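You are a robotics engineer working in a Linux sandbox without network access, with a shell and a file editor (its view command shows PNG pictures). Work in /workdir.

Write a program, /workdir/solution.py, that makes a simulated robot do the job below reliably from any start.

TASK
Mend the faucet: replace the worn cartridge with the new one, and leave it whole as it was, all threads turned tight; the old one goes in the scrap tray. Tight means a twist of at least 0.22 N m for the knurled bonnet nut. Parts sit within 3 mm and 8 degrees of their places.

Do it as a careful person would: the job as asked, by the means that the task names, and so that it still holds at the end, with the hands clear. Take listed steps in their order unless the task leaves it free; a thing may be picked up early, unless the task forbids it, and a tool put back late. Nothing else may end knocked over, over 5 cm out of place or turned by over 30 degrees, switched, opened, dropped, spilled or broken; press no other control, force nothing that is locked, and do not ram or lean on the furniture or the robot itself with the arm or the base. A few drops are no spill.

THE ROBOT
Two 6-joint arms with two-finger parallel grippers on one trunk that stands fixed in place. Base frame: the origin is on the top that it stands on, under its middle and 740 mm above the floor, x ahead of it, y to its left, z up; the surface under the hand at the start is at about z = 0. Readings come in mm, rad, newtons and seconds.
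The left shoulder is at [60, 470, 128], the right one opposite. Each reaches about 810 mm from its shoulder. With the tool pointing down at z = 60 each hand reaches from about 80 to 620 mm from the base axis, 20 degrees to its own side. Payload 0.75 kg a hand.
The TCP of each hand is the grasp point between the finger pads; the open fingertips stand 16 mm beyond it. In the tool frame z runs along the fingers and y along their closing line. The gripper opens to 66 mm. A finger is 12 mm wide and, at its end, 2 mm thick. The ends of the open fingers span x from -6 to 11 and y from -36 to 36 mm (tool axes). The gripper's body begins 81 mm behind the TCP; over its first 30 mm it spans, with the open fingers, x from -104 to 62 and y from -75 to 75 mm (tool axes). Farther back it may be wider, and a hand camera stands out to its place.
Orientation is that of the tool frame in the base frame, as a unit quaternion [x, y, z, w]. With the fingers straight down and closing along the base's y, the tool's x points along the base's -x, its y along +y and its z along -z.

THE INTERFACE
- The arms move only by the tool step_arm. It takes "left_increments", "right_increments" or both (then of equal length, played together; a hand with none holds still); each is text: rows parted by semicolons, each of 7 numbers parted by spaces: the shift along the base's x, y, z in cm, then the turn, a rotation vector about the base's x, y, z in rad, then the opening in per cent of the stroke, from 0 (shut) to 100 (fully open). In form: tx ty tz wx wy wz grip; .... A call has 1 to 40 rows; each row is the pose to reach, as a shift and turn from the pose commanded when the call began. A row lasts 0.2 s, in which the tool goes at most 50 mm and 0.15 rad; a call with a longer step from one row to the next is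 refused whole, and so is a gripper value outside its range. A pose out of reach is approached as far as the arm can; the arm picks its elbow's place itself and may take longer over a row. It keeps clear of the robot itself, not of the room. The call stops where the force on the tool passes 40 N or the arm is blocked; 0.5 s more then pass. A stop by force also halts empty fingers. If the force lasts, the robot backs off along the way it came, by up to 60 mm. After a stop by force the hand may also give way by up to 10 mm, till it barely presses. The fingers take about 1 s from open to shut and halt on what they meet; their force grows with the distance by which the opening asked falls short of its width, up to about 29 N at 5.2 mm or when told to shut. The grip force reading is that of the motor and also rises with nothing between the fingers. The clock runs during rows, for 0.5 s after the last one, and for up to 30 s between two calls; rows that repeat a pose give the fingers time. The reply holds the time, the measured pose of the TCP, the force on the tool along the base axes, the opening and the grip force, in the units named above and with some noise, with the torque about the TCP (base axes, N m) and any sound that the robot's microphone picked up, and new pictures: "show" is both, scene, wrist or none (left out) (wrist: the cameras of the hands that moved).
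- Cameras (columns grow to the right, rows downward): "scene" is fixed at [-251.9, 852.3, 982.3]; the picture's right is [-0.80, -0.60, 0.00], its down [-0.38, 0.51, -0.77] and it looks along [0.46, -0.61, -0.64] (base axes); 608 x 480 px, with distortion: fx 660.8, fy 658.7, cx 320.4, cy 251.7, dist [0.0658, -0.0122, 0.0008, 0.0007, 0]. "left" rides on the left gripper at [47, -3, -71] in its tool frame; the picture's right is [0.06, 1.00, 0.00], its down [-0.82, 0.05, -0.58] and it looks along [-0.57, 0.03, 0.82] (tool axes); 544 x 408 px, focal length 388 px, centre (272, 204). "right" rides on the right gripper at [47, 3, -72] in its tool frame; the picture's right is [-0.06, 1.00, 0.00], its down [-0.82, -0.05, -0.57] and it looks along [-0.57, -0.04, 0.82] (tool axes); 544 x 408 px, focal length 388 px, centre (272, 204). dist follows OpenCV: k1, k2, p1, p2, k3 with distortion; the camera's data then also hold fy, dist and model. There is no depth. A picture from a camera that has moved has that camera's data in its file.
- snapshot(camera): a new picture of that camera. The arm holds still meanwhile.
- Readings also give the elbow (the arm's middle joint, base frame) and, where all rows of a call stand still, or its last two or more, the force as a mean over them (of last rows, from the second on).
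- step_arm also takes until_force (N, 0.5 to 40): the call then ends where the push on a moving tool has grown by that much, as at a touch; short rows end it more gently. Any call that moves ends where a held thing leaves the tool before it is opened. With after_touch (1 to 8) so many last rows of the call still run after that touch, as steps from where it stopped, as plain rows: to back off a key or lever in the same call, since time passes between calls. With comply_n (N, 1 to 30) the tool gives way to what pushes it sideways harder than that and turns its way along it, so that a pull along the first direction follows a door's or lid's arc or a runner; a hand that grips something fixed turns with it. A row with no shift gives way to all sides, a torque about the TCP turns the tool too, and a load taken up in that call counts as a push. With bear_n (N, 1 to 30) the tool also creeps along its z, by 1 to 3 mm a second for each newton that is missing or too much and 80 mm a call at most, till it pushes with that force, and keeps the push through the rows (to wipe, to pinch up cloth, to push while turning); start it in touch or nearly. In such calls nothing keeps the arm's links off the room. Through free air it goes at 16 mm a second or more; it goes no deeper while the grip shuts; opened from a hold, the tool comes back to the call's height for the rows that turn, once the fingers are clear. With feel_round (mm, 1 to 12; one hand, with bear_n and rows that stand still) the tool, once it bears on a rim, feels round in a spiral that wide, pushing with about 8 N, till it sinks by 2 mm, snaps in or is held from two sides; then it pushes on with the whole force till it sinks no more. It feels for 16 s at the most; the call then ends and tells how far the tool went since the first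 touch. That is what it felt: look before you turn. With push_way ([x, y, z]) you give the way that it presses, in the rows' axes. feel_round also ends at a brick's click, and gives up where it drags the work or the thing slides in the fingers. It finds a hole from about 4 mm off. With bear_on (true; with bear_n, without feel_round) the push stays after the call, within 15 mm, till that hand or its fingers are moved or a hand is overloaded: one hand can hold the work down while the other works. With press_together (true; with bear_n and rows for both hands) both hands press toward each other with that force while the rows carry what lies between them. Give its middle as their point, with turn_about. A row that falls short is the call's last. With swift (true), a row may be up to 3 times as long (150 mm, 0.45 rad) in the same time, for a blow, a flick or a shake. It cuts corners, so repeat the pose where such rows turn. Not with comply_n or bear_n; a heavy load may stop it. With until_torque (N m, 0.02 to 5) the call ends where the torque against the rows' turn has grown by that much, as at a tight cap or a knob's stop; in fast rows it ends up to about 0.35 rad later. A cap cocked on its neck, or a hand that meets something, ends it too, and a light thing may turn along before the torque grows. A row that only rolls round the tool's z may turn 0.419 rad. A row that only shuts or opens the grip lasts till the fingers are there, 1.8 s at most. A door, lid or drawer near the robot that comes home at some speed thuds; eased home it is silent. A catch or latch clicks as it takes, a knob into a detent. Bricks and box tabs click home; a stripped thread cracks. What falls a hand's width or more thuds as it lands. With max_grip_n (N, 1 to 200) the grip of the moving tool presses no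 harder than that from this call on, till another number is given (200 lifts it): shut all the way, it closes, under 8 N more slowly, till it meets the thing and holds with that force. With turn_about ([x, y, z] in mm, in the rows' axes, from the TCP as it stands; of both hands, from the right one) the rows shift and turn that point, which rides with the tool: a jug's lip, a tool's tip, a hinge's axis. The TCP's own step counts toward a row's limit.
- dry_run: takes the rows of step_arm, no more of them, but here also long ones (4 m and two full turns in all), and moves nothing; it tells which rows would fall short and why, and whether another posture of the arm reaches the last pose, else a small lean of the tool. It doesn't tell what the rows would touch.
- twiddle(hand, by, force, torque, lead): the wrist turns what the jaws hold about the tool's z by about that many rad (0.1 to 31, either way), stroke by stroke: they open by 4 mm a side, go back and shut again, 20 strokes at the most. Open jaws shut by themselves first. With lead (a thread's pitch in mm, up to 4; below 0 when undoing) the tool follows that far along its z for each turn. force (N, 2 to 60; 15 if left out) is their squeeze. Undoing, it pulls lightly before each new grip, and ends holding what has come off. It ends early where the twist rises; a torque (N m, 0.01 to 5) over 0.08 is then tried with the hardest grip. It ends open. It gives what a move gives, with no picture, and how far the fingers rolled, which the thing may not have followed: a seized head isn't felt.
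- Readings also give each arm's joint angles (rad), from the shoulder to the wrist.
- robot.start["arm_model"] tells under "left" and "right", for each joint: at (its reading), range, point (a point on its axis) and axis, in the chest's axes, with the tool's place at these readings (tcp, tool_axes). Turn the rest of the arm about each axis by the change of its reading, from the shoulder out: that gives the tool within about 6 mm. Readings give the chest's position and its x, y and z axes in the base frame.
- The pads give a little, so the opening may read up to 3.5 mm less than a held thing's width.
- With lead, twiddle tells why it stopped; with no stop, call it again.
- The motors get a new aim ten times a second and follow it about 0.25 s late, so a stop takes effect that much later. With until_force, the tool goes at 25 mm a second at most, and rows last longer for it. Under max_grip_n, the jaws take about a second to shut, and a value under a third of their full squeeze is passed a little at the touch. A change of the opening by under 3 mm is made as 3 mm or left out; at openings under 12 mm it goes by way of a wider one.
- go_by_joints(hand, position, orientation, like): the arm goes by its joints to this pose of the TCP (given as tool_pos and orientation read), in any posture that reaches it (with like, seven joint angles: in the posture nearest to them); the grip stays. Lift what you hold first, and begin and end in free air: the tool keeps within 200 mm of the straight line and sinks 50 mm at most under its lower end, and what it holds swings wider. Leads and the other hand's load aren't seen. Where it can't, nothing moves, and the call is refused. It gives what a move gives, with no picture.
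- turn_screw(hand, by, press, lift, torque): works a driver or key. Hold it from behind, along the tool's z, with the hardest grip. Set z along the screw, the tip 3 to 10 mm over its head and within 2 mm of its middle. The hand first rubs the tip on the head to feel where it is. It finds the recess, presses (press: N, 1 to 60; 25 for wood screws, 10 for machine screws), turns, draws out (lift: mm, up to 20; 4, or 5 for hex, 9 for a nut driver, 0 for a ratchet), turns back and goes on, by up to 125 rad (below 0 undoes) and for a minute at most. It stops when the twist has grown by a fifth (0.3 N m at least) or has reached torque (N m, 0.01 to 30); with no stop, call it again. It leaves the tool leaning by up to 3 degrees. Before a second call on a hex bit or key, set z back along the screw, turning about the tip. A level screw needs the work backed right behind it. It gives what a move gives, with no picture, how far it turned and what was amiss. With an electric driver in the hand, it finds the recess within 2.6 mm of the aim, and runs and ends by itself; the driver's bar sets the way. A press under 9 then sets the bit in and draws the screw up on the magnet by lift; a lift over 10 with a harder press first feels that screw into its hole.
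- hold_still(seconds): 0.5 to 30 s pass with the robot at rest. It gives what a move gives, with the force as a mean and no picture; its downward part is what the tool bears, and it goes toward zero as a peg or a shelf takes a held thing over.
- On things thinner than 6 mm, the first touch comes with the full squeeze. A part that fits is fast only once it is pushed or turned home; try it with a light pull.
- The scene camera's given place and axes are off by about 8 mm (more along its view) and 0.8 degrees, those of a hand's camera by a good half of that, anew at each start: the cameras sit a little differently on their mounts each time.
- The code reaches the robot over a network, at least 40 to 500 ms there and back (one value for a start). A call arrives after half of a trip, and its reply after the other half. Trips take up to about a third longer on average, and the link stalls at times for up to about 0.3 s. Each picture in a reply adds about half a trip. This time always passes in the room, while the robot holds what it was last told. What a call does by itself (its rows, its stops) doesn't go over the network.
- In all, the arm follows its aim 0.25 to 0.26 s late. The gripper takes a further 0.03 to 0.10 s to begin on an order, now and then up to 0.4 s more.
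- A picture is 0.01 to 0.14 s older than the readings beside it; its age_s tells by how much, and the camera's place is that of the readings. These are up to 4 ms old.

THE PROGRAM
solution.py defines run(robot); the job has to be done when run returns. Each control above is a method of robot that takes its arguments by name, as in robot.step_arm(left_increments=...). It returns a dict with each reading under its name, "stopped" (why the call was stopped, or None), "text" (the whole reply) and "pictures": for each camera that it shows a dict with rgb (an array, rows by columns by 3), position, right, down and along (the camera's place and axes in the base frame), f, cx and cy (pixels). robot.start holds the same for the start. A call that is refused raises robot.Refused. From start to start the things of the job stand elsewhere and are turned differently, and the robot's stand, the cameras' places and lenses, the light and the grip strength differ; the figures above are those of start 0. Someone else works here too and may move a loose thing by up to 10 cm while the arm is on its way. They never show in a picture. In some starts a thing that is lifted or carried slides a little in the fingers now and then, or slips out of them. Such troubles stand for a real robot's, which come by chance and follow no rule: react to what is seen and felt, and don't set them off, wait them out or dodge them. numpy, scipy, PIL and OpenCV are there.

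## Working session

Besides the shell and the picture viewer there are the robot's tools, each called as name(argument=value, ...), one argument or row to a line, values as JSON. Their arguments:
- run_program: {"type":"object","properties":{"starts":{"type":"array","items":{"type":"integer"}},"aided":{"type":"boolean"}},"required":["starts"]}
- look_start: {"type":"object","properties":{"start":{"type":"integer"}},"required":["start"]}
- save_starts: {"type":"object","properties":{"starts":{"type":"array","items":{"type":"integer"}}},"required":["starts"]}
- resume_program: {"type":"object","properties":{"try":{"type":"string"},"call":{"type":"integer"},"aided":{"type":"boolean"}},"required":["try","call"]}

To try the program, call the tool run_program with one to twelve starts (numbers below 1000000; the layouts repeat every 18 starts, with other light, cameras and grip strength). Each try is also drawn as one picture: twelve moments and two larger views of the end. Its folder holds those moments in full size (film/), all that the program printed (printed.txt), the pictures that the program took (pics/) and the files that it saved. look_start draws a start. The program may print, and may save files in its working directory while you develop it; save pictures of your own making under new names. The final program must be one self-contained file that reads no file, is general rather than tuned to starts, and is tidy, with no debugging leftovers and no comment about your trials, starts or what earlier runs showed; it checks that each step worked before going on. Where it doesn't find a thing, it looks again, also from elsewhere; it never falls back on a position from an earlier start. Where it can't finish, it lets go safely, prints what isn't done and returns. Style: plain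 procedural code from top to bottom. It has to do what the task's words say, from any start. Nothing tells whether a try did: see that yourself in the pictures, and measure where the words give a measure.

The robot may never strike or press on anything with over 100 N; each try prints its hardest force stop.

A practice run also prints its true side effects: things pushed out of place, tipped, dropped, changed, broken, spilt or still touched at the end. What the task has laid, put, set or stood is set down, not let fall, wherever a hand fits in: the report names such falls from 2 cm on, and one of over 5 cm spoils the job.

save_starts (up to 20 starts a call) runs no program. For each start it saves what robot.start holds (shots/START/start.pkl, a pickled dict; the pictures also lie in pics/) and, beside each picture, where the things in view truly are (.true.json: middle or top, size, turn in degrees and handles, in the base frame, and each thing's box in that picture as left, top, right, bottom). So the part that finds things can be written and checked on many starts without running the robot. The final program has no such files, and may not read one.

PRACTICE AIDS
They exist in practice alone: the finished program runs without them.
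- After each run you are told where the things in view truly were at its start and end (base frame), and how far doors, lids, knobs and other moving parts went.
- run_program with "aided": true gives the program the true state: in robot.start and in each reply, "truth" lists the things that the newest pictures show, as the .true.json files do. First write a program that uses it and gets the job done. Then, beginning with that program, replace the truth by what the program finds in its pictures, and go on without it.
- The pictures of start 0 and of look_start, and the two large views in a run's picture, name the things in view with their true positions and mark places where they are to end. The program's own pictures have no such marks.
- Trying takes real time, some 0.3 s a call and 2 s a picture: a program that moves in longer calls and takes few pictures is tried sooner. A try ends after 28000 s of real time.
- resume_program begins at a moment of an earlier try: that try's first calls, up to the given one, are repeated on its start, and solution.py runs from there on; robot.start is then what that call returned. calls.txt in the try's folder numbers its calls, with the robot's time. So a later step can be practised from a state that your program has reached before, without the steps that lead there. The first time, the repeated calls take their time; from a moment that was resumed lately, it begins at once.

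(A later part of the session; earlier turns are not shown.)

run_program(
  starts=[111,1008,1011,1013,1014,1016,1018,1022,1024,1027],
  aided=true,
)

```text
start 111: the program ran to its end; ended at 852 s after 587 calls; force stops 0; side effects: none; picture: runs/047_start111/film.png
truly, at the start (base frame, mm): faucet middle [354.0, 109.0, 59.0], turned -134.0 degrees; new cartridge middle [329.0, 391.0, 37.0], turned 127.0 degrees; chrome dome cap middle [380.0, 84.0, 121.0], turned -134.0 degrees; chrome lever handle middle [352.0, 110.0, 150.0], turned -134.0 degrees; scrap tray top [330.0, -226.0, 4.0], turned -60.0 degrees; white parts tray middle [292.0, 393.0, 8.0], turned -106.0 degrees; scrap tray middle [330.0, -226.0, 15.0], turned -60.0 degrees; faucet leaflet middle [599.0, 319.0, 133.0], turned -90.0 degrees
truly, at the end (base frame, mm): faucet middle [353.0, 104.0, 59.0], turned -137.0 degrees; chrome dome cap middle [377.0, 79.0, 121.0], turned -139.0 degrees; chrome lever handle middle [352.0, 107.0, 150.0], turned -140.0 degrees; worn cartridge middle [328.0, -224.0, 37.0], turned -107.0 degrees; scrap tray top [330.0, -226.0, 4.0], turned -60.0 degrees; white parts tray middle [292.0, 393.0, 8.0], turned -106.0 degrees; scrap tray middle [330.0, -226.0, 15.0], turned -60.0 degrees; orange crew t-shirt middle [557.0, -368.0, 44.0], its own corners (two of the hem, then the upper outer ends) [[463.0, -375.0, 3.0], [567.0, -349.0, 2.0], [476.0, -496.0, 12.0], [488.0, -308.0, 1.0]], the middle of its top edge [667.0, -399.0, 5.0], 12% lying open; faucet leaflet middle [599.0, 319.0, 133.0], turned -90.0 degrees
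#587 undone -11 snapped True

start 1008: the program ran to its end; ended at 1102 s after 735 calls; force stops 0; side effects: none; picture: runs/047_start1008/film.png
truly, at the start (base frame, mm): faucet middle [343.0, 8.0, 59.0], turned -115.0 degrees; new cartridge middle [334.0, 314.0, 37.0], turned 119.0 degrees; chrome dome cap middle [375.0, -7.0, 121.0], turned -115.0 degrees; chrome lever handle middle [341.0, 9.0, 150.0], turned -115.0 degrees; scrap tray top [330.0, -279.0, 4.0], turned -69.0 degrees; scrap tray middle [330.0, -279.0, 15.0], turned -69.0 degrees; white parts tray middle [327.0, 364.0, 8.0], turned -83.0 degrees; faucet leaflet middle [614.0, 259.0, 133.0], turned -91.0 degrees
truly, at the end (base frame, mm): faucet middle [345.0, 4.0, 59.0], turned -117.0 degrees; new cartridge middle [375.0, -11.0, 118.0], turned -117.0 degrees; chrome dome cap middle [376.0, -12.0, 121.0], turned -33.0 degrees; chrome lever handle middle [342.0, 5.0, 150.0], turned -116.0 degrees; worn cartridge middle [330.0, -279.0, 37.0], turned -137.0 degrees; scrap tray top [330.0, -279.0, 4.0], turned -69.0 degrees; white parts tray middle [327.0, 364.0, 8.0], turned -83.0 degrees; scrap tray middle [330.0, -279.0, 15.0], turned -69.0 degrees; orange crew t-shirt middle [557.0, -368.0, 44.0], its own corners (two of the hem, then the upper outer ends) [[463.0, -375.0, 3.0], [567.0, -349.0, 2.0], [476.0, -496.0, 12.0], [488.0, -308.0, 1.0]], the middle of its top edge [667.0, -399.0, 5.0], 12% lying open; faucet leaflet middle [614.0, 259.0, 133.0], turned -91.0 degrees
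#564 Setback: the dome cap does not enter its seat.
#735 undone 1 snapped True

start 1011: the program ran to its end; ended at 1051 s after 574 calls; force stops 0; side effects: none; picture: runs/047_start1011/film.png
truly, at the start (base frame, mm): faucet middle [354.0, 109.0, 59.0], turned -134.0 degrees; new cartridge middle [329.0, 391.0, 37.0], turned 127.0 degrees; chrome dome cap middle [380.0, 84.0, 121.0], turned -134.0 degrees; chrome lever handle middle [352.0, 110.0, 150.0], turned -134.0 degrees; scrap tray top [330.0, -226.0, 4.0], turned -60.0 degrees; white parts tray middle [291.0, 393.0, 8.0], turned -106.0 degrees; faucet leaflet middle [599.0, 319.0, 133.0], turned -90.0 degrees; orange crew t-shirt middle [557.0, -367.0, 44.0], its own corners (two of the hem, then the upper outer ends) [[463.0, -375.0, 3.0], [567.0, -349.0, 2.0], [476.0, -496.0, 12.0], [488.0, -308.0, 1.0]], the middle of its top edge [667.0, -399.0, 5.0], 12% lying open; scrap tray middle [330.0, -226.0, 15.0], turned -60.0 degrees
truly, at the end (base frame, mm): faucet middle [353.0, 104.0, 59.0], turned -137.0 degrees; chrome dome cap middle [378.0, 79.0, 121.0], turned -140.0 degrees; chrome lever handle middle [351.0, 106.0, 150.0], turned -136.0 degrees; worn cartridge middle [329.0, -224.0, 37.0], turned -109.0 degrees; scrap tray top [330.0, -226.0, 4.0], turned -60.0 degrees; white parts tray middle [291.0, 393.0, 8.0], turned -106.0 degrees; scrap tray middle [330.0, -226.0, 15.0], turned -60.0 degrees; orange crew t-shirt middle [557.0, -367.0, 44.0], its own corners (two of the hem, then the upper outer ends) [[463.0, -375.0, 3.0], [567.0, -349.0, 2.0], [476.0, -496.0, 12.0], [488.0, -308.0, 1.0]], the middle of its top edge [667.0, -399.0, 5.0], 12% lying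 open; faucet leaflet middle [599.0, 319.0, 133.0], turned -90.0 degrees
#574 undone 5 snapped True

start 1013: the program ran to its end; ended at 981 s after 520 calls; force stops 0; side effects: none; picture: runs/047_start1013/film.png
truly, at the start (base frame, mm): faucet middle [310.0, 14.0, 59.0], turned -24.0 degrees; new cartridge middle [312.0, 249.0, 37.0], turned -87.0 degrees; chrome dome cap middle [324.0, 46.0, 121.0], turned -24.0 degrees; chrome lever handle middle [309.0, 11.0, 150.0], turned -24.0 degrees; scrap tray top [297.0, -291.0, 4.0], turned -109.0 degrees; white parts tray middle [350.0, 240.0, 8.0], turned -114.0 degrees; faucet leaflet middle [565.0, 139.0, 133.0], turned -93.0 degrees; scrap tray middle [297.0, -291.0, 15.0], turned -109.0 degrees
truly, at the end (base frame, mm): faucet middle [310.0, 12.0, 59.0], turned -25.0 degrees; new cartridge middle [312.0, 249.0, 37.0], turned -87.0 degrees; knurled bonnet nut middle [215.0, 237.0, 8.0], turned -87.0 degrees; chrome dome cap middle [155.0, 302.0, 14.0], turned -26.0 degrees; chrome lever handle middle [145.0, 169.0, 13.0], turned -163.0 degrees; worn cartridge middle [324.0, 42.0, 126.0], turned -22.0 degrees; scrap tray top [297.0, -291.0, 4.0], turned -109.0 degrees; scrap tray middle [297.0, -291.0, 15.0], turned -109.0 degrees; orange crew t-shirt middle [507.0, -467.0, 44.0], its own corners (two of the hem, then the upper outer ends) [[413.0, -475.0, 3.0], [517.0, -449.0, 2.0], [426.0, -596.0, 12.0], [438.0, -408.0, 1.0]], the middle of its top edge [617.0, -499.0, 5.0], 12% lying open; white parts tray middle [350.0, 240.0, 8.0], turned -114.0 degrees
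#280 Setback: the worn cartridge slipped out of the right hand.
#312 Setback: the right hand did not get hold of the worn cartridge.
#340 Setback: the right hand did not get hold of the worn cartridge.
#366 Setback: the right hand did not get hold of the worn cartridge.
#396 Setback: the right hand did not get hold of the worn cartridge.
#420 Setback: the right hand did not get hold of the worn cartridge.
#456 Setback: the right hand did not get hold of the worn cartridge.
#480 Setback: the right hand did not get hold of the worn cartridge.
#516 Setback: the right hand did not get hold of the worn cartridge.
#516 Stopped: there were too many setbacks. Not done: scrap the worn cartridge, fit the new cartridge, screw the bonnet nut tight, press on the dome cap, press on the lever.
#520 undone 1155 snapped False

start 1014: the program ran to its end; ended at 838 s after 551 calls; force stops 0; side effects: none; picture: runs/047_start1014/film.png
truly, at the start (base frame, mm): faucet middle [306.0, -35.0, 59.0], turned -63.0 degrees; new cartridge middle [396.0, 307.0, 37.0], turned -152.0 degrees; chrome dome cap middle [338.0, -18.0, 121.0], turned -63.0 degrees; chrome lever handle middle [304.0, -36.0, 150.0], turned -63.0 degrees; scrap tray top [332.0, -326.0, 4.0], turned -87.0 degrees; white parts tray middle [365.0, 337.0, 8.0], turned -101.0 degrees; scrap tray middle [332.0, -326.0, 15.0], turned -87.0 degrees; faucet leaflet middle [625.0, 266.0, 133.0], turned -90.0 degrees
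truly, at the end (base frame, mm): faucet middle [306.0, -36.0, 59.0], turned -63.0 degrees; new cartridge middle [336.0, -21.0, 118.0], turned -63.0 degrees; chrome dome cap middle [337.0, -20.0, 121.0], turned -65.0 degrees; chrome lever handle middle [303.0, -38.0, 150.0], turned -63.0 degrees; worn cartridge middle [332.0, -324.0, 37.0], turned -97.0 degrees; scrap tray top [332.0, -326.0, 4.0], turned -87.0 degrees; scrap tray middle [332.0, -326.0, 15.0], turned -87.0 degrees; white parts tray middle [365.0, 337.0, 8.0], turned -101.0 degrees; orange crew t-shirt middle [557.0, -418.0, 44.0], its own corners (two of the hem, then the upper outer ends) [[463.0, -425.0, 3.0], [567.0, -399.0, 2.0], [476.0, -546.0, 12.0], [488.0, -358.0, 1.0]], the middle of its top edge [667.0, -449.0, 5.0], 12% lying open
#551 undone -1 snapped True

start 1016: the program ran to its end; ended at 1250 s after 722 calls; force stops 1, the hardest at 42 N; side effects: none; picture: runs/047_start1016/film.png
truly, at the start (base frame, mm): faucet middle [255.0, 151.0, 59.0], turned -90.0 degrees; new cartridge middle [394.0, 403.0, 37.0], turned -178.0 degrees; chrome dome cap middle [290.0, 151.0, 121.0], turned -90.0 degrees; chrome lever handle middle [252.0, 151.0, 150.0], turned -90.0 degrees; scrap tray top [302.0, -237.0, 4.0], turned -85.0 degrees; white parts tray middle [365.0, 369.0, 8.0], turned -110.0 degrees; scrap tray middle [302.0, -237.0, 15.0], turned -85.0 degrees; orange crew t-shirt middle [557.0, -367.0, 44.0], its own corners (two of the hem, then the upper outer ends) [[463.0, -375.0, 3.0], [567.0, -349.0, 2.0], [476.0, -496.0, 12.0], [488.0, -308.0, 1.0]], the middle of its top edge [667.0, -399.0, 5.0], 12% lying open; faucet leaflet middle [594.0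, 232.0, 133.0], turned -92.0 degrees
truly, at the end (base frame, mm): faucet middle [256.0, 146.0, 59.0], turned -93.0 degrees; chrome dome cap middle [292.0, 145.0, 121.0], turned -99.0 degrees; chrome lever handle middle [254.0, 145.0, 150.0], turned -91.0 degrees; worn cartridge middle [306.0, -232.0, 37.0], turned -72.0 degrees; scrap tray top [302.0, -237.0, 4.0], turned -85.0 degrees; white parts tray middle [365.0, 369.0, 8.0], turned -110.0 degrees; scrap tray middle [302.0, -237.0, 15.0], turned -85.0 degrees; orange crew t-shirt middle [557.0, -367.0, 44.0], its own corners (two of the hem, then the upper outer ends) [[463.0, -375.0, 3.0], [567.0, -349.0, 2.0], [476.0, -496.0, 12.0], [488.0, -308.0, 1.0]], the middle of its top edge [667.0, -399.0, 5.0], 12% lying open; faucet leaflet middle [594.0, 232.0, 133.0], turned -92.0 degrees
#388 Setback: the left hand was stopped (stopped in row 4 (left hand): the force on the tool passed its limit at 42 N (the readings are from after the stop); the commanded pose is now the measured one).
#722 undone 4 snapped True

start 1018: the program ran to its end; ended at 985 s after 573 calls; force stops 0; side effects: none; picture: runs/047_start1018/film.png
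truly, at the start (base frame, mm): faucet middle [191.0, 55.0, 59.0], turned -155.0 degrees; new cartridge middle [246.0, 332.0, 37.0], turned 6.0 degrees; chrome dome cap middle [206.0, 23.0, 121.0], turned -155.0 degrees; chrome lever handle middle [190.0, 57.0, 150.0], turned -155.0 degrees; scrap tray top [308.0, -260.0, 4.0], turned -84.0 degrees; white parts tray middle [252.0, 358.0, 8.0], turned -75.0 degrees; scrap tray middle [308.0, -260.0, 15.0], turned -84.0 degrees; faucet leaflet middle [535.0, 339.0, 133.0], turned -90.0 degrees; orange crew t-shirt middle [507.0, -368.0, 44.0], its own corners (two of the hem, then the upper outer ends) [[413.0, -375.0, 3.0], [517.0, -349.0, 2.0], [426.0, -496.0, 12.0], [438.0, -308.0, 1.0]], the middle of its top edge [617.0, -399.0, 5.0], 12% lying open
truly, at the end (base frame, mm): faucet middle [191.0, 57.0, 59.0], turned -155.0 degrees; chrome dome cap middle [206.0, 25.0, 121.0], turned -157.0 degrees; chrome lever handle middle [189.0, 59.0, 150.0], turned -153.0 degrees; worn cartridge middle [310.0, -257.0, 37.0], turned 168.0 degrees; scrap tray top [308.0, -260.0, 4.0], turned -84.0 degrees; white parts tray middle [252.0, 358.0, 8.0], turned -75.0 degrees; scrap tray middle [308.0, -260.0, 15.0], turned -84.0 degrees; orange crew t-shirt middle [507.0, -368.0, 44.0], its own corners (two of the hem, then the upper outer ends) [[413.0, -375.0, 3.0], [517.0, -349.0, 2.0], [426.0, -496.0, 12.0], [438.0, -308.0, 1.0]], the middle of its top edge [617.0, -399.0, 5.0], 12% lying open; faucet leaflet middle [535.0, 339.0, 133.0], turned -90.0 degrees
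#515 Setback: the lever has been moved.
#573 undone -5 snapped True

start 1022: the program ran to its end; ended at 921 s after 625 calls; force stops 0; side effects: none; picture: runs/047_start1022/film.png
truly, at the start (base frame, mm): faucet middle [211.0, 99.0, 59.0], turned -171.0 degrees; new cartridge middle [282.0, 340.0, 37.0], turned -104.0 degrees; chrome dome cap middle [217.0, 64.0, 121.0], turned -171.0 degrees; chrome lever handle middle [211.0, 101.0, 150.0], turned -171.0 degrees; scrap tray top [317.0, -237.0, 4.0], turned -79.0 degrees; faucet leaflet middle [519.0, 259.0, 133.0], turned -91.0 degrees; white parts tray middle [285.0, 377.0, 8.0], turned -85.0 degrees; orange crew t-shirt middle [507.0, -367.0, 44.0], its own corners (two of the hem, then the upper outer ends) [[413.0, -375.0, 3.0], [517.0, -349.0, 2.0], [426.0, -496.0, 12.0], [438.0, -308.0, 1.0]], the middle of its top edge [617.0, -399.0, 5.0], 12% lying open; scrap tray middle [317.0, -237.0, 15.0], turned -79.0 degrees
truly, at the end (base frame, mm): faucet middle [211.0, 97.0, 59.0], turned -171.0 degrees; chrome dome cap middle [216.0, 62.0, 121.0], turned -177.0 degrees; chrome lever handle middle [212.0, 100.0, 150.0], turned -174.0 degrees; worn cartridge middle [319.0, -232.0, 37.0], turned 161.0 degrees; scrap tray top [317.0, -237.0, 4.0], turned -79.0 degrees; white parts tray middle [285.0, 377.0, 8.0], turned -85.0 degrees; orange crew t-shirt middle [507.0, -367.0, 44.0], its own corners (two of the hem, then the upper outer ends) [[413.0, -375.0, 3.0], [517.0, -349.0, 2.0], [426.0, -496.0, 12.0], [438.0, -308.0, 1.0]], the middle of its top edge [617.0, -399.0, 5.0], 12% lying open; scrap tray middle [317.0, -237.0, 15.0], turned -79.0 degrees; faucet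 leaflet middle [519.0, 259.0, 133.0], turned -91.0 degrees
#625 undone -5 snapped True

start 1024: the program ran to its end; ended at 845 s after 555 calls; force stops 0; side effects: none; picture: runs/047_start1024/film.png
truly, at the start (base frame, mm): faucet middle [311.0, 21.0, 59.0], turned -146.0 degrees; new cartridge middle [383.0, 331.0, 37.0], turned -173.0 degrees; chrome dome cap middle [331.0, -8.0, 121.0], turned -146.0 degrees; chrome lever handle middle [310.0, 23.0, 150.0], turned -146.0 degrees; scrap tray top [319.0, -254.0, 4.0], turned -58.0 degrees; scrap tray middle [319.0, -254.0, 15.0], turned -58.0 degrees; white parts tray middle [351.0, 303.0, 8.0], turned -104.0 degrees; faucet leaflet middle [613.0, 205.0, 133.0], turned -87.0 degrees
truly, at the end (base frame, mm): faucet middle [311.0, 18.0, 59.0], turned -147.0 degrees; new cartridge middle [329.0, -10.0, 118.0], turned -145.0 degrees; chrome dome cap middle [330.0, -11.0, 121.0], turned -147.0 degrees; chrome lever handle middle [310.0, 21.0, 150.0], turned -147.0 degrees; worn cartridge middle [319.0, -250.0, 37.0], turned -169.0 degrees; scrap tray top [319.0, -254.0, 4.0], turned -58.0 degrees; white parts tray middle [351.0, 303.0, 8.0], turned -104.0 degrees; scrap tray middle [319.0, -254.0, 15.0], turned -58.0 degrees; orange crew t-shirt middle [557.0, -418.0, 44.0], its own corners (two of the hem, then the upper outer ends) [[463.0, -425.0, 3.0], [567.0, -399.0, 2.0], [476.0, -546.0, 12.0], [488.0, -358.0, 1.0]], the middle of its top edge [667.0, -449.0, 5.0], 12% lying open
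#555 undone -1 snapped True

start 1027: the program ran to its end; ended at 792 s after 511 calls; force stops 0; side effects: none; picture: runs/047_start1027/film.png
truly, at the start (base frame, mm): faucet middle [290.0, 57.0, 59.0], turned -106.0 degrees; new cartridge middle [355.0, 275.0, 37.0], turned -6.0 degrees; chrome dome cap middle [324.0, 47.0, 121.0], turned -106.0 degrees; chrome lever handle middle [287.0, 57.0, 150.0], turned -106.0 degrees; scrap tray top [328.0, -228.0, 4.0], turned -73.0 degrees; scrap tray middle [328.0, -228.0, 15.0], turned -73.0 degrees; white parts tray middle [359.0, 308.0, 8.0], turned -92.0 degrees; faucet leaflet middle [587.0, 289.0, 133.0], turned -88.0 degrees
truly, at the end (base frame, mm): faucet middle [290.0, 57.0, 59.0], turned -106.0 degrees; chrome dome cap middle [324.0, 47.0, 121.0], turned -104.0 degrees; chrome lever handle middle [287.0, 57.0, 150.0], turned -106.0 degrees; worn cartridge middle [325.0, -228.0, 37.0], turned -127.0 degrees; scrap tray top [328.0, -228.0, 4.0], turned -73.0 degrees; white parts tray middle [359.0, 308.0, 8.0], turned -92.0 degrees; scrap tray middle [328.0, -228.0, 15.0], turned -73.0 degrees; orange crew t-shirt middle [557.0, -418.0, 44.0], its own corners (two of the hem, then the upper outer ends) [[463.0, -425.0, 3.0], [567.0, -399.0, 2.0], [476.0, -546.0, 12.0], [488.0, -358.0, 1.0]], the middle of its top edge [667.0, -449.0, 5.0], 12% lying open; faucet leaflet middle [587.0, 289.0, 133.0], turned -88.0 degrees
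#511 undone -3 snapped True
```

```bash
cd /workdir; python3 dev/sumry.py 047
```

```text
047_start1008 grip 0.62 up 0.78 Fmax 32 pull F-17 T-16 F-15 T-17 T-5 T-11 T-5 | in T4/6 F32/32 T8/8 F4/12 F3/11 F2/14 F50/15 T8/2 T16/20 T5/2 T16/17 | run [-0.1, 0.07, 0.11, 0.12, -0.55] T 3 [0.14, 0.54, 0.58] | pop pop snap snap 
047_start1011 grip 0.75 up 0.77 Fmax 34 pull F-17 T-4 T-7 T-5 F-14 T-21 | in T5/3 F31/33 T7/2 F9/12 F2/12 F1/11 T13/2 T7/16 T6/2 T14/18 | run [-0.05, 0.13, 0.14, 0.13, -0.27] T 3 [0.16, 0.57, 0.56] | pop pop snap snap 
047_start1013 grip 0.83 up 0.80 Fmax 28 pull F-15 T-5 T-13 T-4 F-15 | in  | run [-0.14, -0.07, -0.13, -0.06] T 0 [] | pop pop 
047_start1014 grip 0.69 up 0.74 Fmax 32 pull T-11 T-3 T-4 F-15 T-20 | in T5/2 F31/31 T6/2 F10/12 F1/11 F2/12 T7/5 T10/13 T4/2 T12/19 | run [-0.05, 0.11, 0.09, 0.14, -0.63] T 4 [0.45, 0.55, 0.6] | pop pop snap snap 
047_start1016 grip 0.62 up 0.78 Fmax 39 pull F-16 T-15 T-10 T-6 F-14 T-21 T-11 | in T6/2 F24/35 T6/2 F23/34 T8/2 F6/12 F1/10 F2/14 T16/9 T4/16 T7/10 T8/19 | run [-0.08, 0.11, 0.1, 0.1, -0.34] T 11 [0.37, 0.5, 0.53] | pop pop snap snap 
047_start1018 grip 0.68 up 0.29 Fmax 34 pull T-9 T-4 T-4 T-14 | in T7/2 F28/34 T9/2 F5/12 F2/11 F2/12 T10/3 T6/16 T8/3 T10/16 | run [-0.12, 0.13, 0.15, 0.12, -0.37] T 20 [0.43, 0.51, 0.53] | pop pop snap snap 
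047_start1022 grip 0.66 up 0.82 Fmax 35 pull F-15 T-16 F-14 T-4 T-6 F-16 T-20 | in T6/1 F29/34 T6/1 F7/12 F1/11 F2/10 T11/6 T9/21 T6/2 T8/18 | run [-0.06, 0.13, 0.09, 0.15, -0.18] T 9 [0.4, 0.54, 0.53] | pop pop snap snap | home
047_start1024 grip 0.62 up 0.70 Fmax 32 pull T-5 T-8 T-5 F-16 T-16 | in T3/3 F30/32 T1/31 F1/31 T8/4 F9/12 F3/11 F1/10 T12/8 T6/16 T5/4 T14/19 | run [-0.1, 0.14, 0.12, 0.17, -0.45] T 5 [0.52, 0.57, 0.63] | pop pop snap snap 
047_start1027 grip 0.64 up 0.79 Fmax 35 pull T-7 T-7 T-5 T-11 | in T7/2 F29/34 T6/1 F8/12 F1/9 F2/11 T10/2 T10/18 T7/3 T15/22 | run [-0.07, 0.07, 0.12, 0.1, -0.34] T 3 [0.16, 0.59, 0.62] | pop pop snap snap 
047_start111 grip 0.69 up 0.80 Fmax 36 pull F-16 T-17 T-8 T-5 F-18 T-23 | in T5/3 F31/36 T9/2 F7/13 F2/13 F2/12 T9/2 T10/17 T8/3 T13/18 | run [-0.08, 0.15, 0.12, 0.17, -0.18] T 19 [0.52, 0.7, 0.62] | pop pop snap snap 
```

```bash
cd /workdir && wc -l src/*.py && cat src/a_base.py
```

```text
   389 src/a_base.py
   270 src/b_vision.py
   143 src/c_parts.py
   138 src/d_calib.py
   186 src/e_find.py
   296 src/ea_fallen.py
   361 src/f_handle.py
   225 src/fa_recover.py
   263 src/g_job.py
  2271 total
"""Replace the worn cartridge of a single-lever faucet.

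Both hands first calibrate themselves on the faucet with their own cameras. The nearer hand
takes off lever, dome cap and bonnet nut and stands them on the bench. The right hand sets the
worn cartridge in the scrap tray and the left hand fits the new one. The nearer hand then
screws the nut tight and presses cap and lever home.

Lengths are in mm, angles in degrees (joints in rad), poses are 4 x 4 matrices. A part's frame
has its origin in the middle of its underside, z up, and -y toward spout, key or lever arm.
"""
from contextlib import suppress
from functools import cache
from itertools import product

import cv2
import numpy as np
from scipy.ndimage import gaussian_filter1d
from scipy.optimize import least_squares
from scipy.spatial.transform import Rotation

HANDS = ("left", "right")
SIDE = {"left": 1, "right": -1}
FULL_OPENING = 66.0
FINGERTIP = 16.0        # the fingertips lie this far beyond the TCP
WRIST = 200.0           # the wrist lies this far behind it
REACH = 586.0           # how far the wrist may be from the shoulder with the elbow still bent
PAD_MIDDLE = 2.0        # the middle of the pads lies this far along the tool's x
POLE = 25.0             # the radius of the pole that stands at the origin

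# The arm's errors: six joint offsets and the wrist's sag (degrees), a height offset (mm),
# then the shift (mm) and turn (degrees) of the camera on its mount.
ERROR_SPREAD = np.array([0.7, 0.7, 1.5, 3, 3, 3, 0.5, 4, 5, 5, 6, 0.5, 0.5, 0.5])

state = {}


class Trouble(Exception):
    """A step that cannot be done."""


class Setback(Trouble):
    """A step that went amiss and is worth another try."""


# ---------------------------------------------------------------- poses

def pose(position=(0, 0, 0), turn=(0, 0, 0)):
    """A pose from a position and a rotation vector."""
    result = np.eye(4)
    result[:3, :3] = cv2.Rodrigues(np.radians(np.array(turn, float)))[0]
    result[:3, 3] = position
    return result


def inverse(frame):
    return np.linalg.inv(frame)


def carry(frame, points):
    return np.asarray(points, float) @ frame[:3, :3].T + frame[:3, 3]


def turn_of(frame):
    return Rotation.from_matrix(frame[:3, :3]).as_rotvec(degrees=True)


def wrap(angle):
    return (angle + 180) % 360 - 180


def heading(frame):
    """How far a frame's y axis is turned from the base's y, seen from above."""
    return np.degrees(np.arctan2(-frame[0, 1], frame[1, 1]))


def slant(frame):
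    """The angle between a frame's z axis and the plumb line."""
    return np.degrees(np.arccos(min(1.0, abs(frame[2, 2]))))


def lean_of(tool):
    """The level rotation vector that takes a tool from straight down to where it points."""
    axis = np.cross((0, 0, -1), tool[:3, 2])
    return axis * np.degrees(np.arccos(np.clip(-tool[2, 2], -1, 1))) / max(np.linalg.norm(axis), 1e-9)


def standing(x, y, z=0.0, yaw=0.0):
    return pose((x, y, z), (0, 0, yaw))


def raised(frame, height):
    return pose((0, 0, height)) @ frame


def pointing(position, yaw, tilt=0.0):
    """A tool pose with level closing line, the fingers tilted from straight down toward yaw."""
    return pose(position, (0, 0, yaw)) @ pose(turn=(0, 180 - tilt, 0))


# ---------------------------------------------------------------- the arms

def other(hand):
    return HANDS[hand == "left"]


def note(reply):
    state["reading"] = reply
    snap, pop = [reply["text"].rfind(sound) for sound in ("snap", "pop")]
    if snap != pop:
        state["snapped"] = snap > pop
    return reply


def read(hand, name):
    return np.array(state["reading"][f"{hand}_{name}"], float)


def push_force(hand):
    return read(hand, "wrist_force")[2]


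def read_joints(hand):
    return read(hand, "joint angles")[state[hand]["moving"]]


def read_tool(hand):
    tool = pose(read(hand, "tool_pos"))
    tool[:3, :3] = Rotation.from_quat(read(hand, "orientation")).as_matrix()
    return tool


def set_up(robot):
    state.clear()
    state.update(robot=robot, reading=robot.start, snapped=False)
    chest = np.array(robot.start["chest position"], float)
    for hand in HANDS:
        model = robot.start["arm_model"][hand]
        lengths = np.linalg.norm(model["axis"], axis=1)
        moving = lengths > 0.5
        tool = pose(chest + model["tcp"])
        tool[:3, :3] = Rotation.from_matrix(np.transpose(model["tool_axes"])).as_matrix()
        state[hand] = {
            "moving": moving,
            "at": np.array(model["at"])[moving],
            "range": np.array(model["range"])[moving],
            "points": np.array(model["point"])[moving] + chest,
            "axes": np.array(model["axis"])[moving] / lengths[moving, None],
            "tool": tool,
            "errors": np.zeros(len(ERROR_SPREAD)),
            "opening": FULL_OPENING,
            "holding": None,
            "strain": np.zeros(6),
            "parked": False,
        }
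        state[hand]["mount"] = inverse(read_tool(hand)) @ given_camera(robot.start["pictures"][hand])


def forward(hand, joints):
    """The tool's pose at these joint angles, and a point and direction of each joint's axis."""
    arm = state[hand]
    rotation, shift = np.eye(3), np.zeros(3)
    points, axes = np.empty((6, 3)), np.empty((6, 3))
    for k, angle in enumerate(joints - arm["at"]):
        points[k] = rotation @ arm["points"][k] + shift
        axes[k] = rotation @ arm["axes"][k]
        rotation = rotation @ cv2.Rodrigues(arm["axes"][k] * angle)[0]
        shift = points[k] - rotation @ arm["points"][k]
    moved = np.eye(4)
    moved[:3, :3], moved[:3, 3] = rotation, shift
    return moved @ arm["tool"], points, axes


def joint_offsets(tool, axes, errors):
    """True joint angles less those read; the wrist also gives way to the hand's weight."""
    offsets = errors[:6].copy()
    offsets[3:5] += errors[6] * (axes[3:5] @ (-tool[1, 2], tool[0, 2], 0))
    return np.radians(offsets)


def corrected(hand, tool, joints, errors):
    """Where a tool truly is that is read at this pose."""
    nominal, _, axes = forward(hand, joints)
    true = forward(hand, joints + joint_offsets(nominal, axes, errors))[0]
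    return raised(true @ inverse(nominal) @ tool, errors[7])


def tool_now(hand):
    return corrected(hand, read_tool(hand), read_joints(hand), state[hand]["errors"])


def solve_joints(hand, goal, joints):
    """The joint readings near the given ones that bring the true tool to goal, and the miss."""
    errors = state[hand]["errors"]
    goal = raised(goal, -errors[7])
    for _ in range(25):
        nominal, _, axes = forward(hand, joints)
        tool, points, axes = forward(hand, joints + joint_offsets(nominal, axes, errors))
        turn = cv2.Rodrigues(goal[:3, :3] @ tool[:3, :3].T)[0].ravel()
        miss = np.r_[goal[:3, 3] - tool[:3, 3], 200 * turn]
        if np.abs(miss).max() < 0.02:
            break
        jacobian = np.vstack([np.cross(axes, tool[:3, 3] - points).T, 200 * axes.T])
        step = np.linalg.solve(jacobian.T @ jacobian + 9 * np.eye(6), jacobian.T @ miss)
        joints = joints + step * min(1.0, 0.3 / np.abs(step).max())
        joints[2] = max(joints[2], 0.25)
    return joints, np.linalg.norm(miss)


def hand_balls(tool, opening):
    """Balls (middle and radius) that cover a hand."""
    y = opening / 2
    half = [(2, y, 8, 8), (0, y + 6, -12, 16), (-2, y + 8, -38, 25), (-2, y + 8, -62, 26),
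            (-6, 20, -88, 34), (-6, 55, -88, 34)]
    body = [(48, 0, -80, 24), (-93, 0, -115, 46), (-55, 0, -110, 30), (-10, 0, -130, 42),
            (-10, 0, -170, 42), (0, 0, -205, 36)]
    balls = np.array(half + [(x, -y, z, radius) for x, y, z, radius in half] + body)
    return np.c_[carry(tool, balls[:, :3]), balls[:, 3]]


def pole_gap(hand, tool):
    """How far a hand is from the pole and from the space behind it that its arm cannot enter."""
    balls = hand_balls(tool, FULL_OPENING)
    beyond = np.maximum(balls[:, :2] * (1, SIDE[hand]), 0)
    return (np.linalg.norm(beyond, axis=1) - balls[:, 3]).min() - POLE


def leeway(hand, joints):
    """How far (rad) a posture is from the joints' ends, a stretched elbow and a straight wrist."""
    low, high = state[hand]["range"].T
    return min((joints - low).min(), (high - joints).min(), joints[2] - 0.38, joints[4] - 0.2)


def plan_line(hand, joints, start, goal, pace=35.0):
    """Postures along the straight line from start to goal, and the least leeway on it."""
    leans = [lean_of(frame) for frame in (start, goal)]
    yaws = [heading(pose(turn=-lean) @ frame) for lean, frame in zip(leans, (start, goal))]
    lean = leans[1] - leans[0]
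    way = goal[:3, 3] - start[:3, 3]
    shortest = wrap(yaws[1] - yaws[0])
    plans = []
    for swing in (shortest, shortest - np.copysign(360, shortest)):
        count = int(max(np.linalg.norm(way) / pace, np.hypot(swing, np.linalg.norm(lean)) / 7)) + 1
        postures, least = [joints], np.inf
        for part in np.arange(1, count + 1) / count:
            point = pose(start[:3, 3] + way * part, leans[0] + lean * part)
            point = point @ pointing((0, 0, 0), yaws[0] + swing * part)
            posture, miss = solve_joints(hand, point, postures[-1])
            postures.append(posture)
            least = min(least, leeway(hand, posture) - miss / 10, pole_gap(hand, point) / 50)
        plans.append((postures[1:], least))
        low, high = state[hand]["range"][5]
        if low < postures[-1][5] < high:
            return plans[-1]
    return max(plans, key=lambda plan: plan[1])


def route_leeway(hand, goals):
    """The least leeway on the way from where the hand is through these poses."""
    joints, start, least = read_joints(hand), tool_now(hand), np.inf
    for goal in goals:
        postures, room = plan_line(hand, joints, start, goal, pace=80)
        joints, start, least = postures[-1], goal, min(least, room)
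        if least < -0.3:
            break
    return least


def step(hand, rows, **options):
    """Play rows of shift (mm) and turn (degrees) with the hand's present opening."""
    grip = 100 * state[hand]["opening"] / FULL_OPENING
    lines = [np.r_[np.array(row[:3]) / 10, np.radians(row[3:]), grip] for row in rows]
    text = "; ".join(" ".join(f"{value:.4f}" for value in line) for line in lines)
    state[hand]["parked"] = False
    return note(state["robot"].step_arm(**{f"{hand}_increments": text}, **options))


def glide(hand, row, rest=0):
    """Shift and turn by one row's worth, in as many rows as that takes."""
    count = int(max(np.linalg.norm(row[:3]) / 20, np.linalg.norm(row[3:]) / 5)) + 1
    return step(hand, [row * min((k + 1) / count, 1) for k in range(count + rest)])


def has_lost(hand):
    return state[hand]["holding"] is not None and read(hand, "grip_width") < 0.72 * state[hand]["width"]


def check_hold(hand):
    if has_lost(hand):
        raise Setback(f"the {state[hand]['holding']['name']} slipped out of the {hand} hand")


def move(hand, goal, pace=35.0, rest=1):
    """Move the true tool straight to goal, at most pace mm a row and gently with a part in hand."""
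    start = tool_now(hand)
    pace = min(pace, 14) if state[hand]["holding"] else pace
    first = solve_joints(hand, start, read_joints(hand))[0]
    postures = [first] + plan_line(hand, first, start, goal, pace)[0]
    frames = [forward(hand, first)[0]]
    for before, after in zip(postures, postures[1:]):
        end = forward(hand, after)[0]
        count = int(max(np.linalg.norm((end - frames[-1])[:3, 3]) / 44, np.abs(after - before).max() / 0.2,
                        np.linalg.norm(turn_of(end @ inverse(frames[-1]))) / 7.5)) + 1
        frames += [forward(hand, before + (after - before) * (k + 1) / count)[0] for k in range(count)]
    for begin in range(0, len(frames) - 1, 22):
        origin = frames[begin]
        rows = [np.r_[frame[:3, 3] - origin[:3, 3], turn_of(frame @ inverse(origin))]
                for frame in frames[begin + 1:begin + 23]]
        if begin + 23 >= len(frames):
            rows += rows[-1:] * rest
        stopped = step(hand, rows)["stopped"]
        check_hold(hand)
        if stopped:
            raise Setback(f"the {hand} hand was stopped on its way ({stopped})")


def roll(hand, angle, rise=0.0, pace=8.0, **options):
    """Turn the last joint alone, anticlockwise seen from above, and lift the hand meanwhile."""
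    count = int(abs(angle) / pace) + 1
    whole = np.r_[0, 0, rise, -read_tool(hand)[:3, 2] * angle]
    return step(hand, [whole * (k + 1) / count for k in range(count)], **options)


def gap_to(hand, goal):
    """The shift and the turn from the true tool to goal."""
    tool = tool_now(hand)
    return goal[:3, 3] - tool[:3, 3], turn_of(goal @ inverse(tool))


def nudge(hand, goal, point=(0, 0, 0), gain=0.8):
    """Swing the wrist, which hardly sticks, so that a point in the hand comes over its place."""
    tool = tool_now(hand)
    wrist, here = carry(tool, (0, 0, -WRIST)), carry(tool, point)
    miss = (carry(goal, point) - here) * (gain, gain, 0)
    swing = np.degrees(np.cross((0, 0, 1), miss) / min((here - wrist)[2], -170))
    turn = swing + tool[:3, 2] * ((gain * gap_to(hand, goal)[1] - swing) @ tool[:3, 2])
    glide(hand, np.r_[np.cross(np.radians(turn), tool[:3, 3] - wrist), turn])


def settle(hand, goal, within=0.7, point=(0, 0, 0), tries=10):
    """Work off what the joints' friction leaves of the way to goal; returns the sideways miss."""
    for attempt in range(tries + 1):
        shift, turn = gap_to(hand, goal)
        shift[2] *= push_force(hand) < 9
        miss = np.linalg.norm((carry(goal, point) - carry(tool_now(hand), point))[:2])
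        at_wrist = shift + np.cross(np.radians(turn), goal[:3, 2] * -WRIST)
        rough = np.linalg.norm(at_wrist[:2]) > 4 or abs(shift[2]) > 2
        if attempt == tries or miss < within and not rough and abs(turn[2]) < 1.5:
            return miss
        if rough and attempt < tries - 3:
            glide(hand, np.r_[shift, turn] * 0.8)
        else:
            nudge(hand, goal, point)


def set_grip(hand, opening):
    """Open or shut the fingers and wait till they have come to rest."""
    state[hand]["opening"] = opening
    for rows in (3, 2, 2, 2):
        before = read(hand, "grip_width")
        step(hand, [np.zeros(6)] * rows)
        width = read(hand, "grip_width")
        if abs(width - opening) < 1 or abs(width - before) < 0.4:
            break


def shoulder(hand):
    return state[hand]["points"][1]


def bearing(hand, point):
    """The direction and distance from a hand's shoulder to a point, seen from above."""
    x, y = np.array(point[:2]) - shoulder(hand)[:2]
    return np.degrees(np.arctan2(y, x)), np.hypot(x, y)


def stretch(hand, tool):
    return np.linalg.norm(carry(tool, (0, 0, -WRIST)) - shoulder(hand))


def within_reach(hand, tool, reach=REACH):
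    """The pose with the fingers leant outward as far as the arm needs to get there."""
    outward = np.radians(bearing(hand, tool[:2, 3])[0])
    for lean in range(60):
        leant = pose(tool[:3, 3], (lean * np.sin(outward), -lean * np.cos(outward), 0)) @ pose(-tool[:3, 3]) @ tool
        if stretch(hand, leant) <= reach:
            break
    return leant
```

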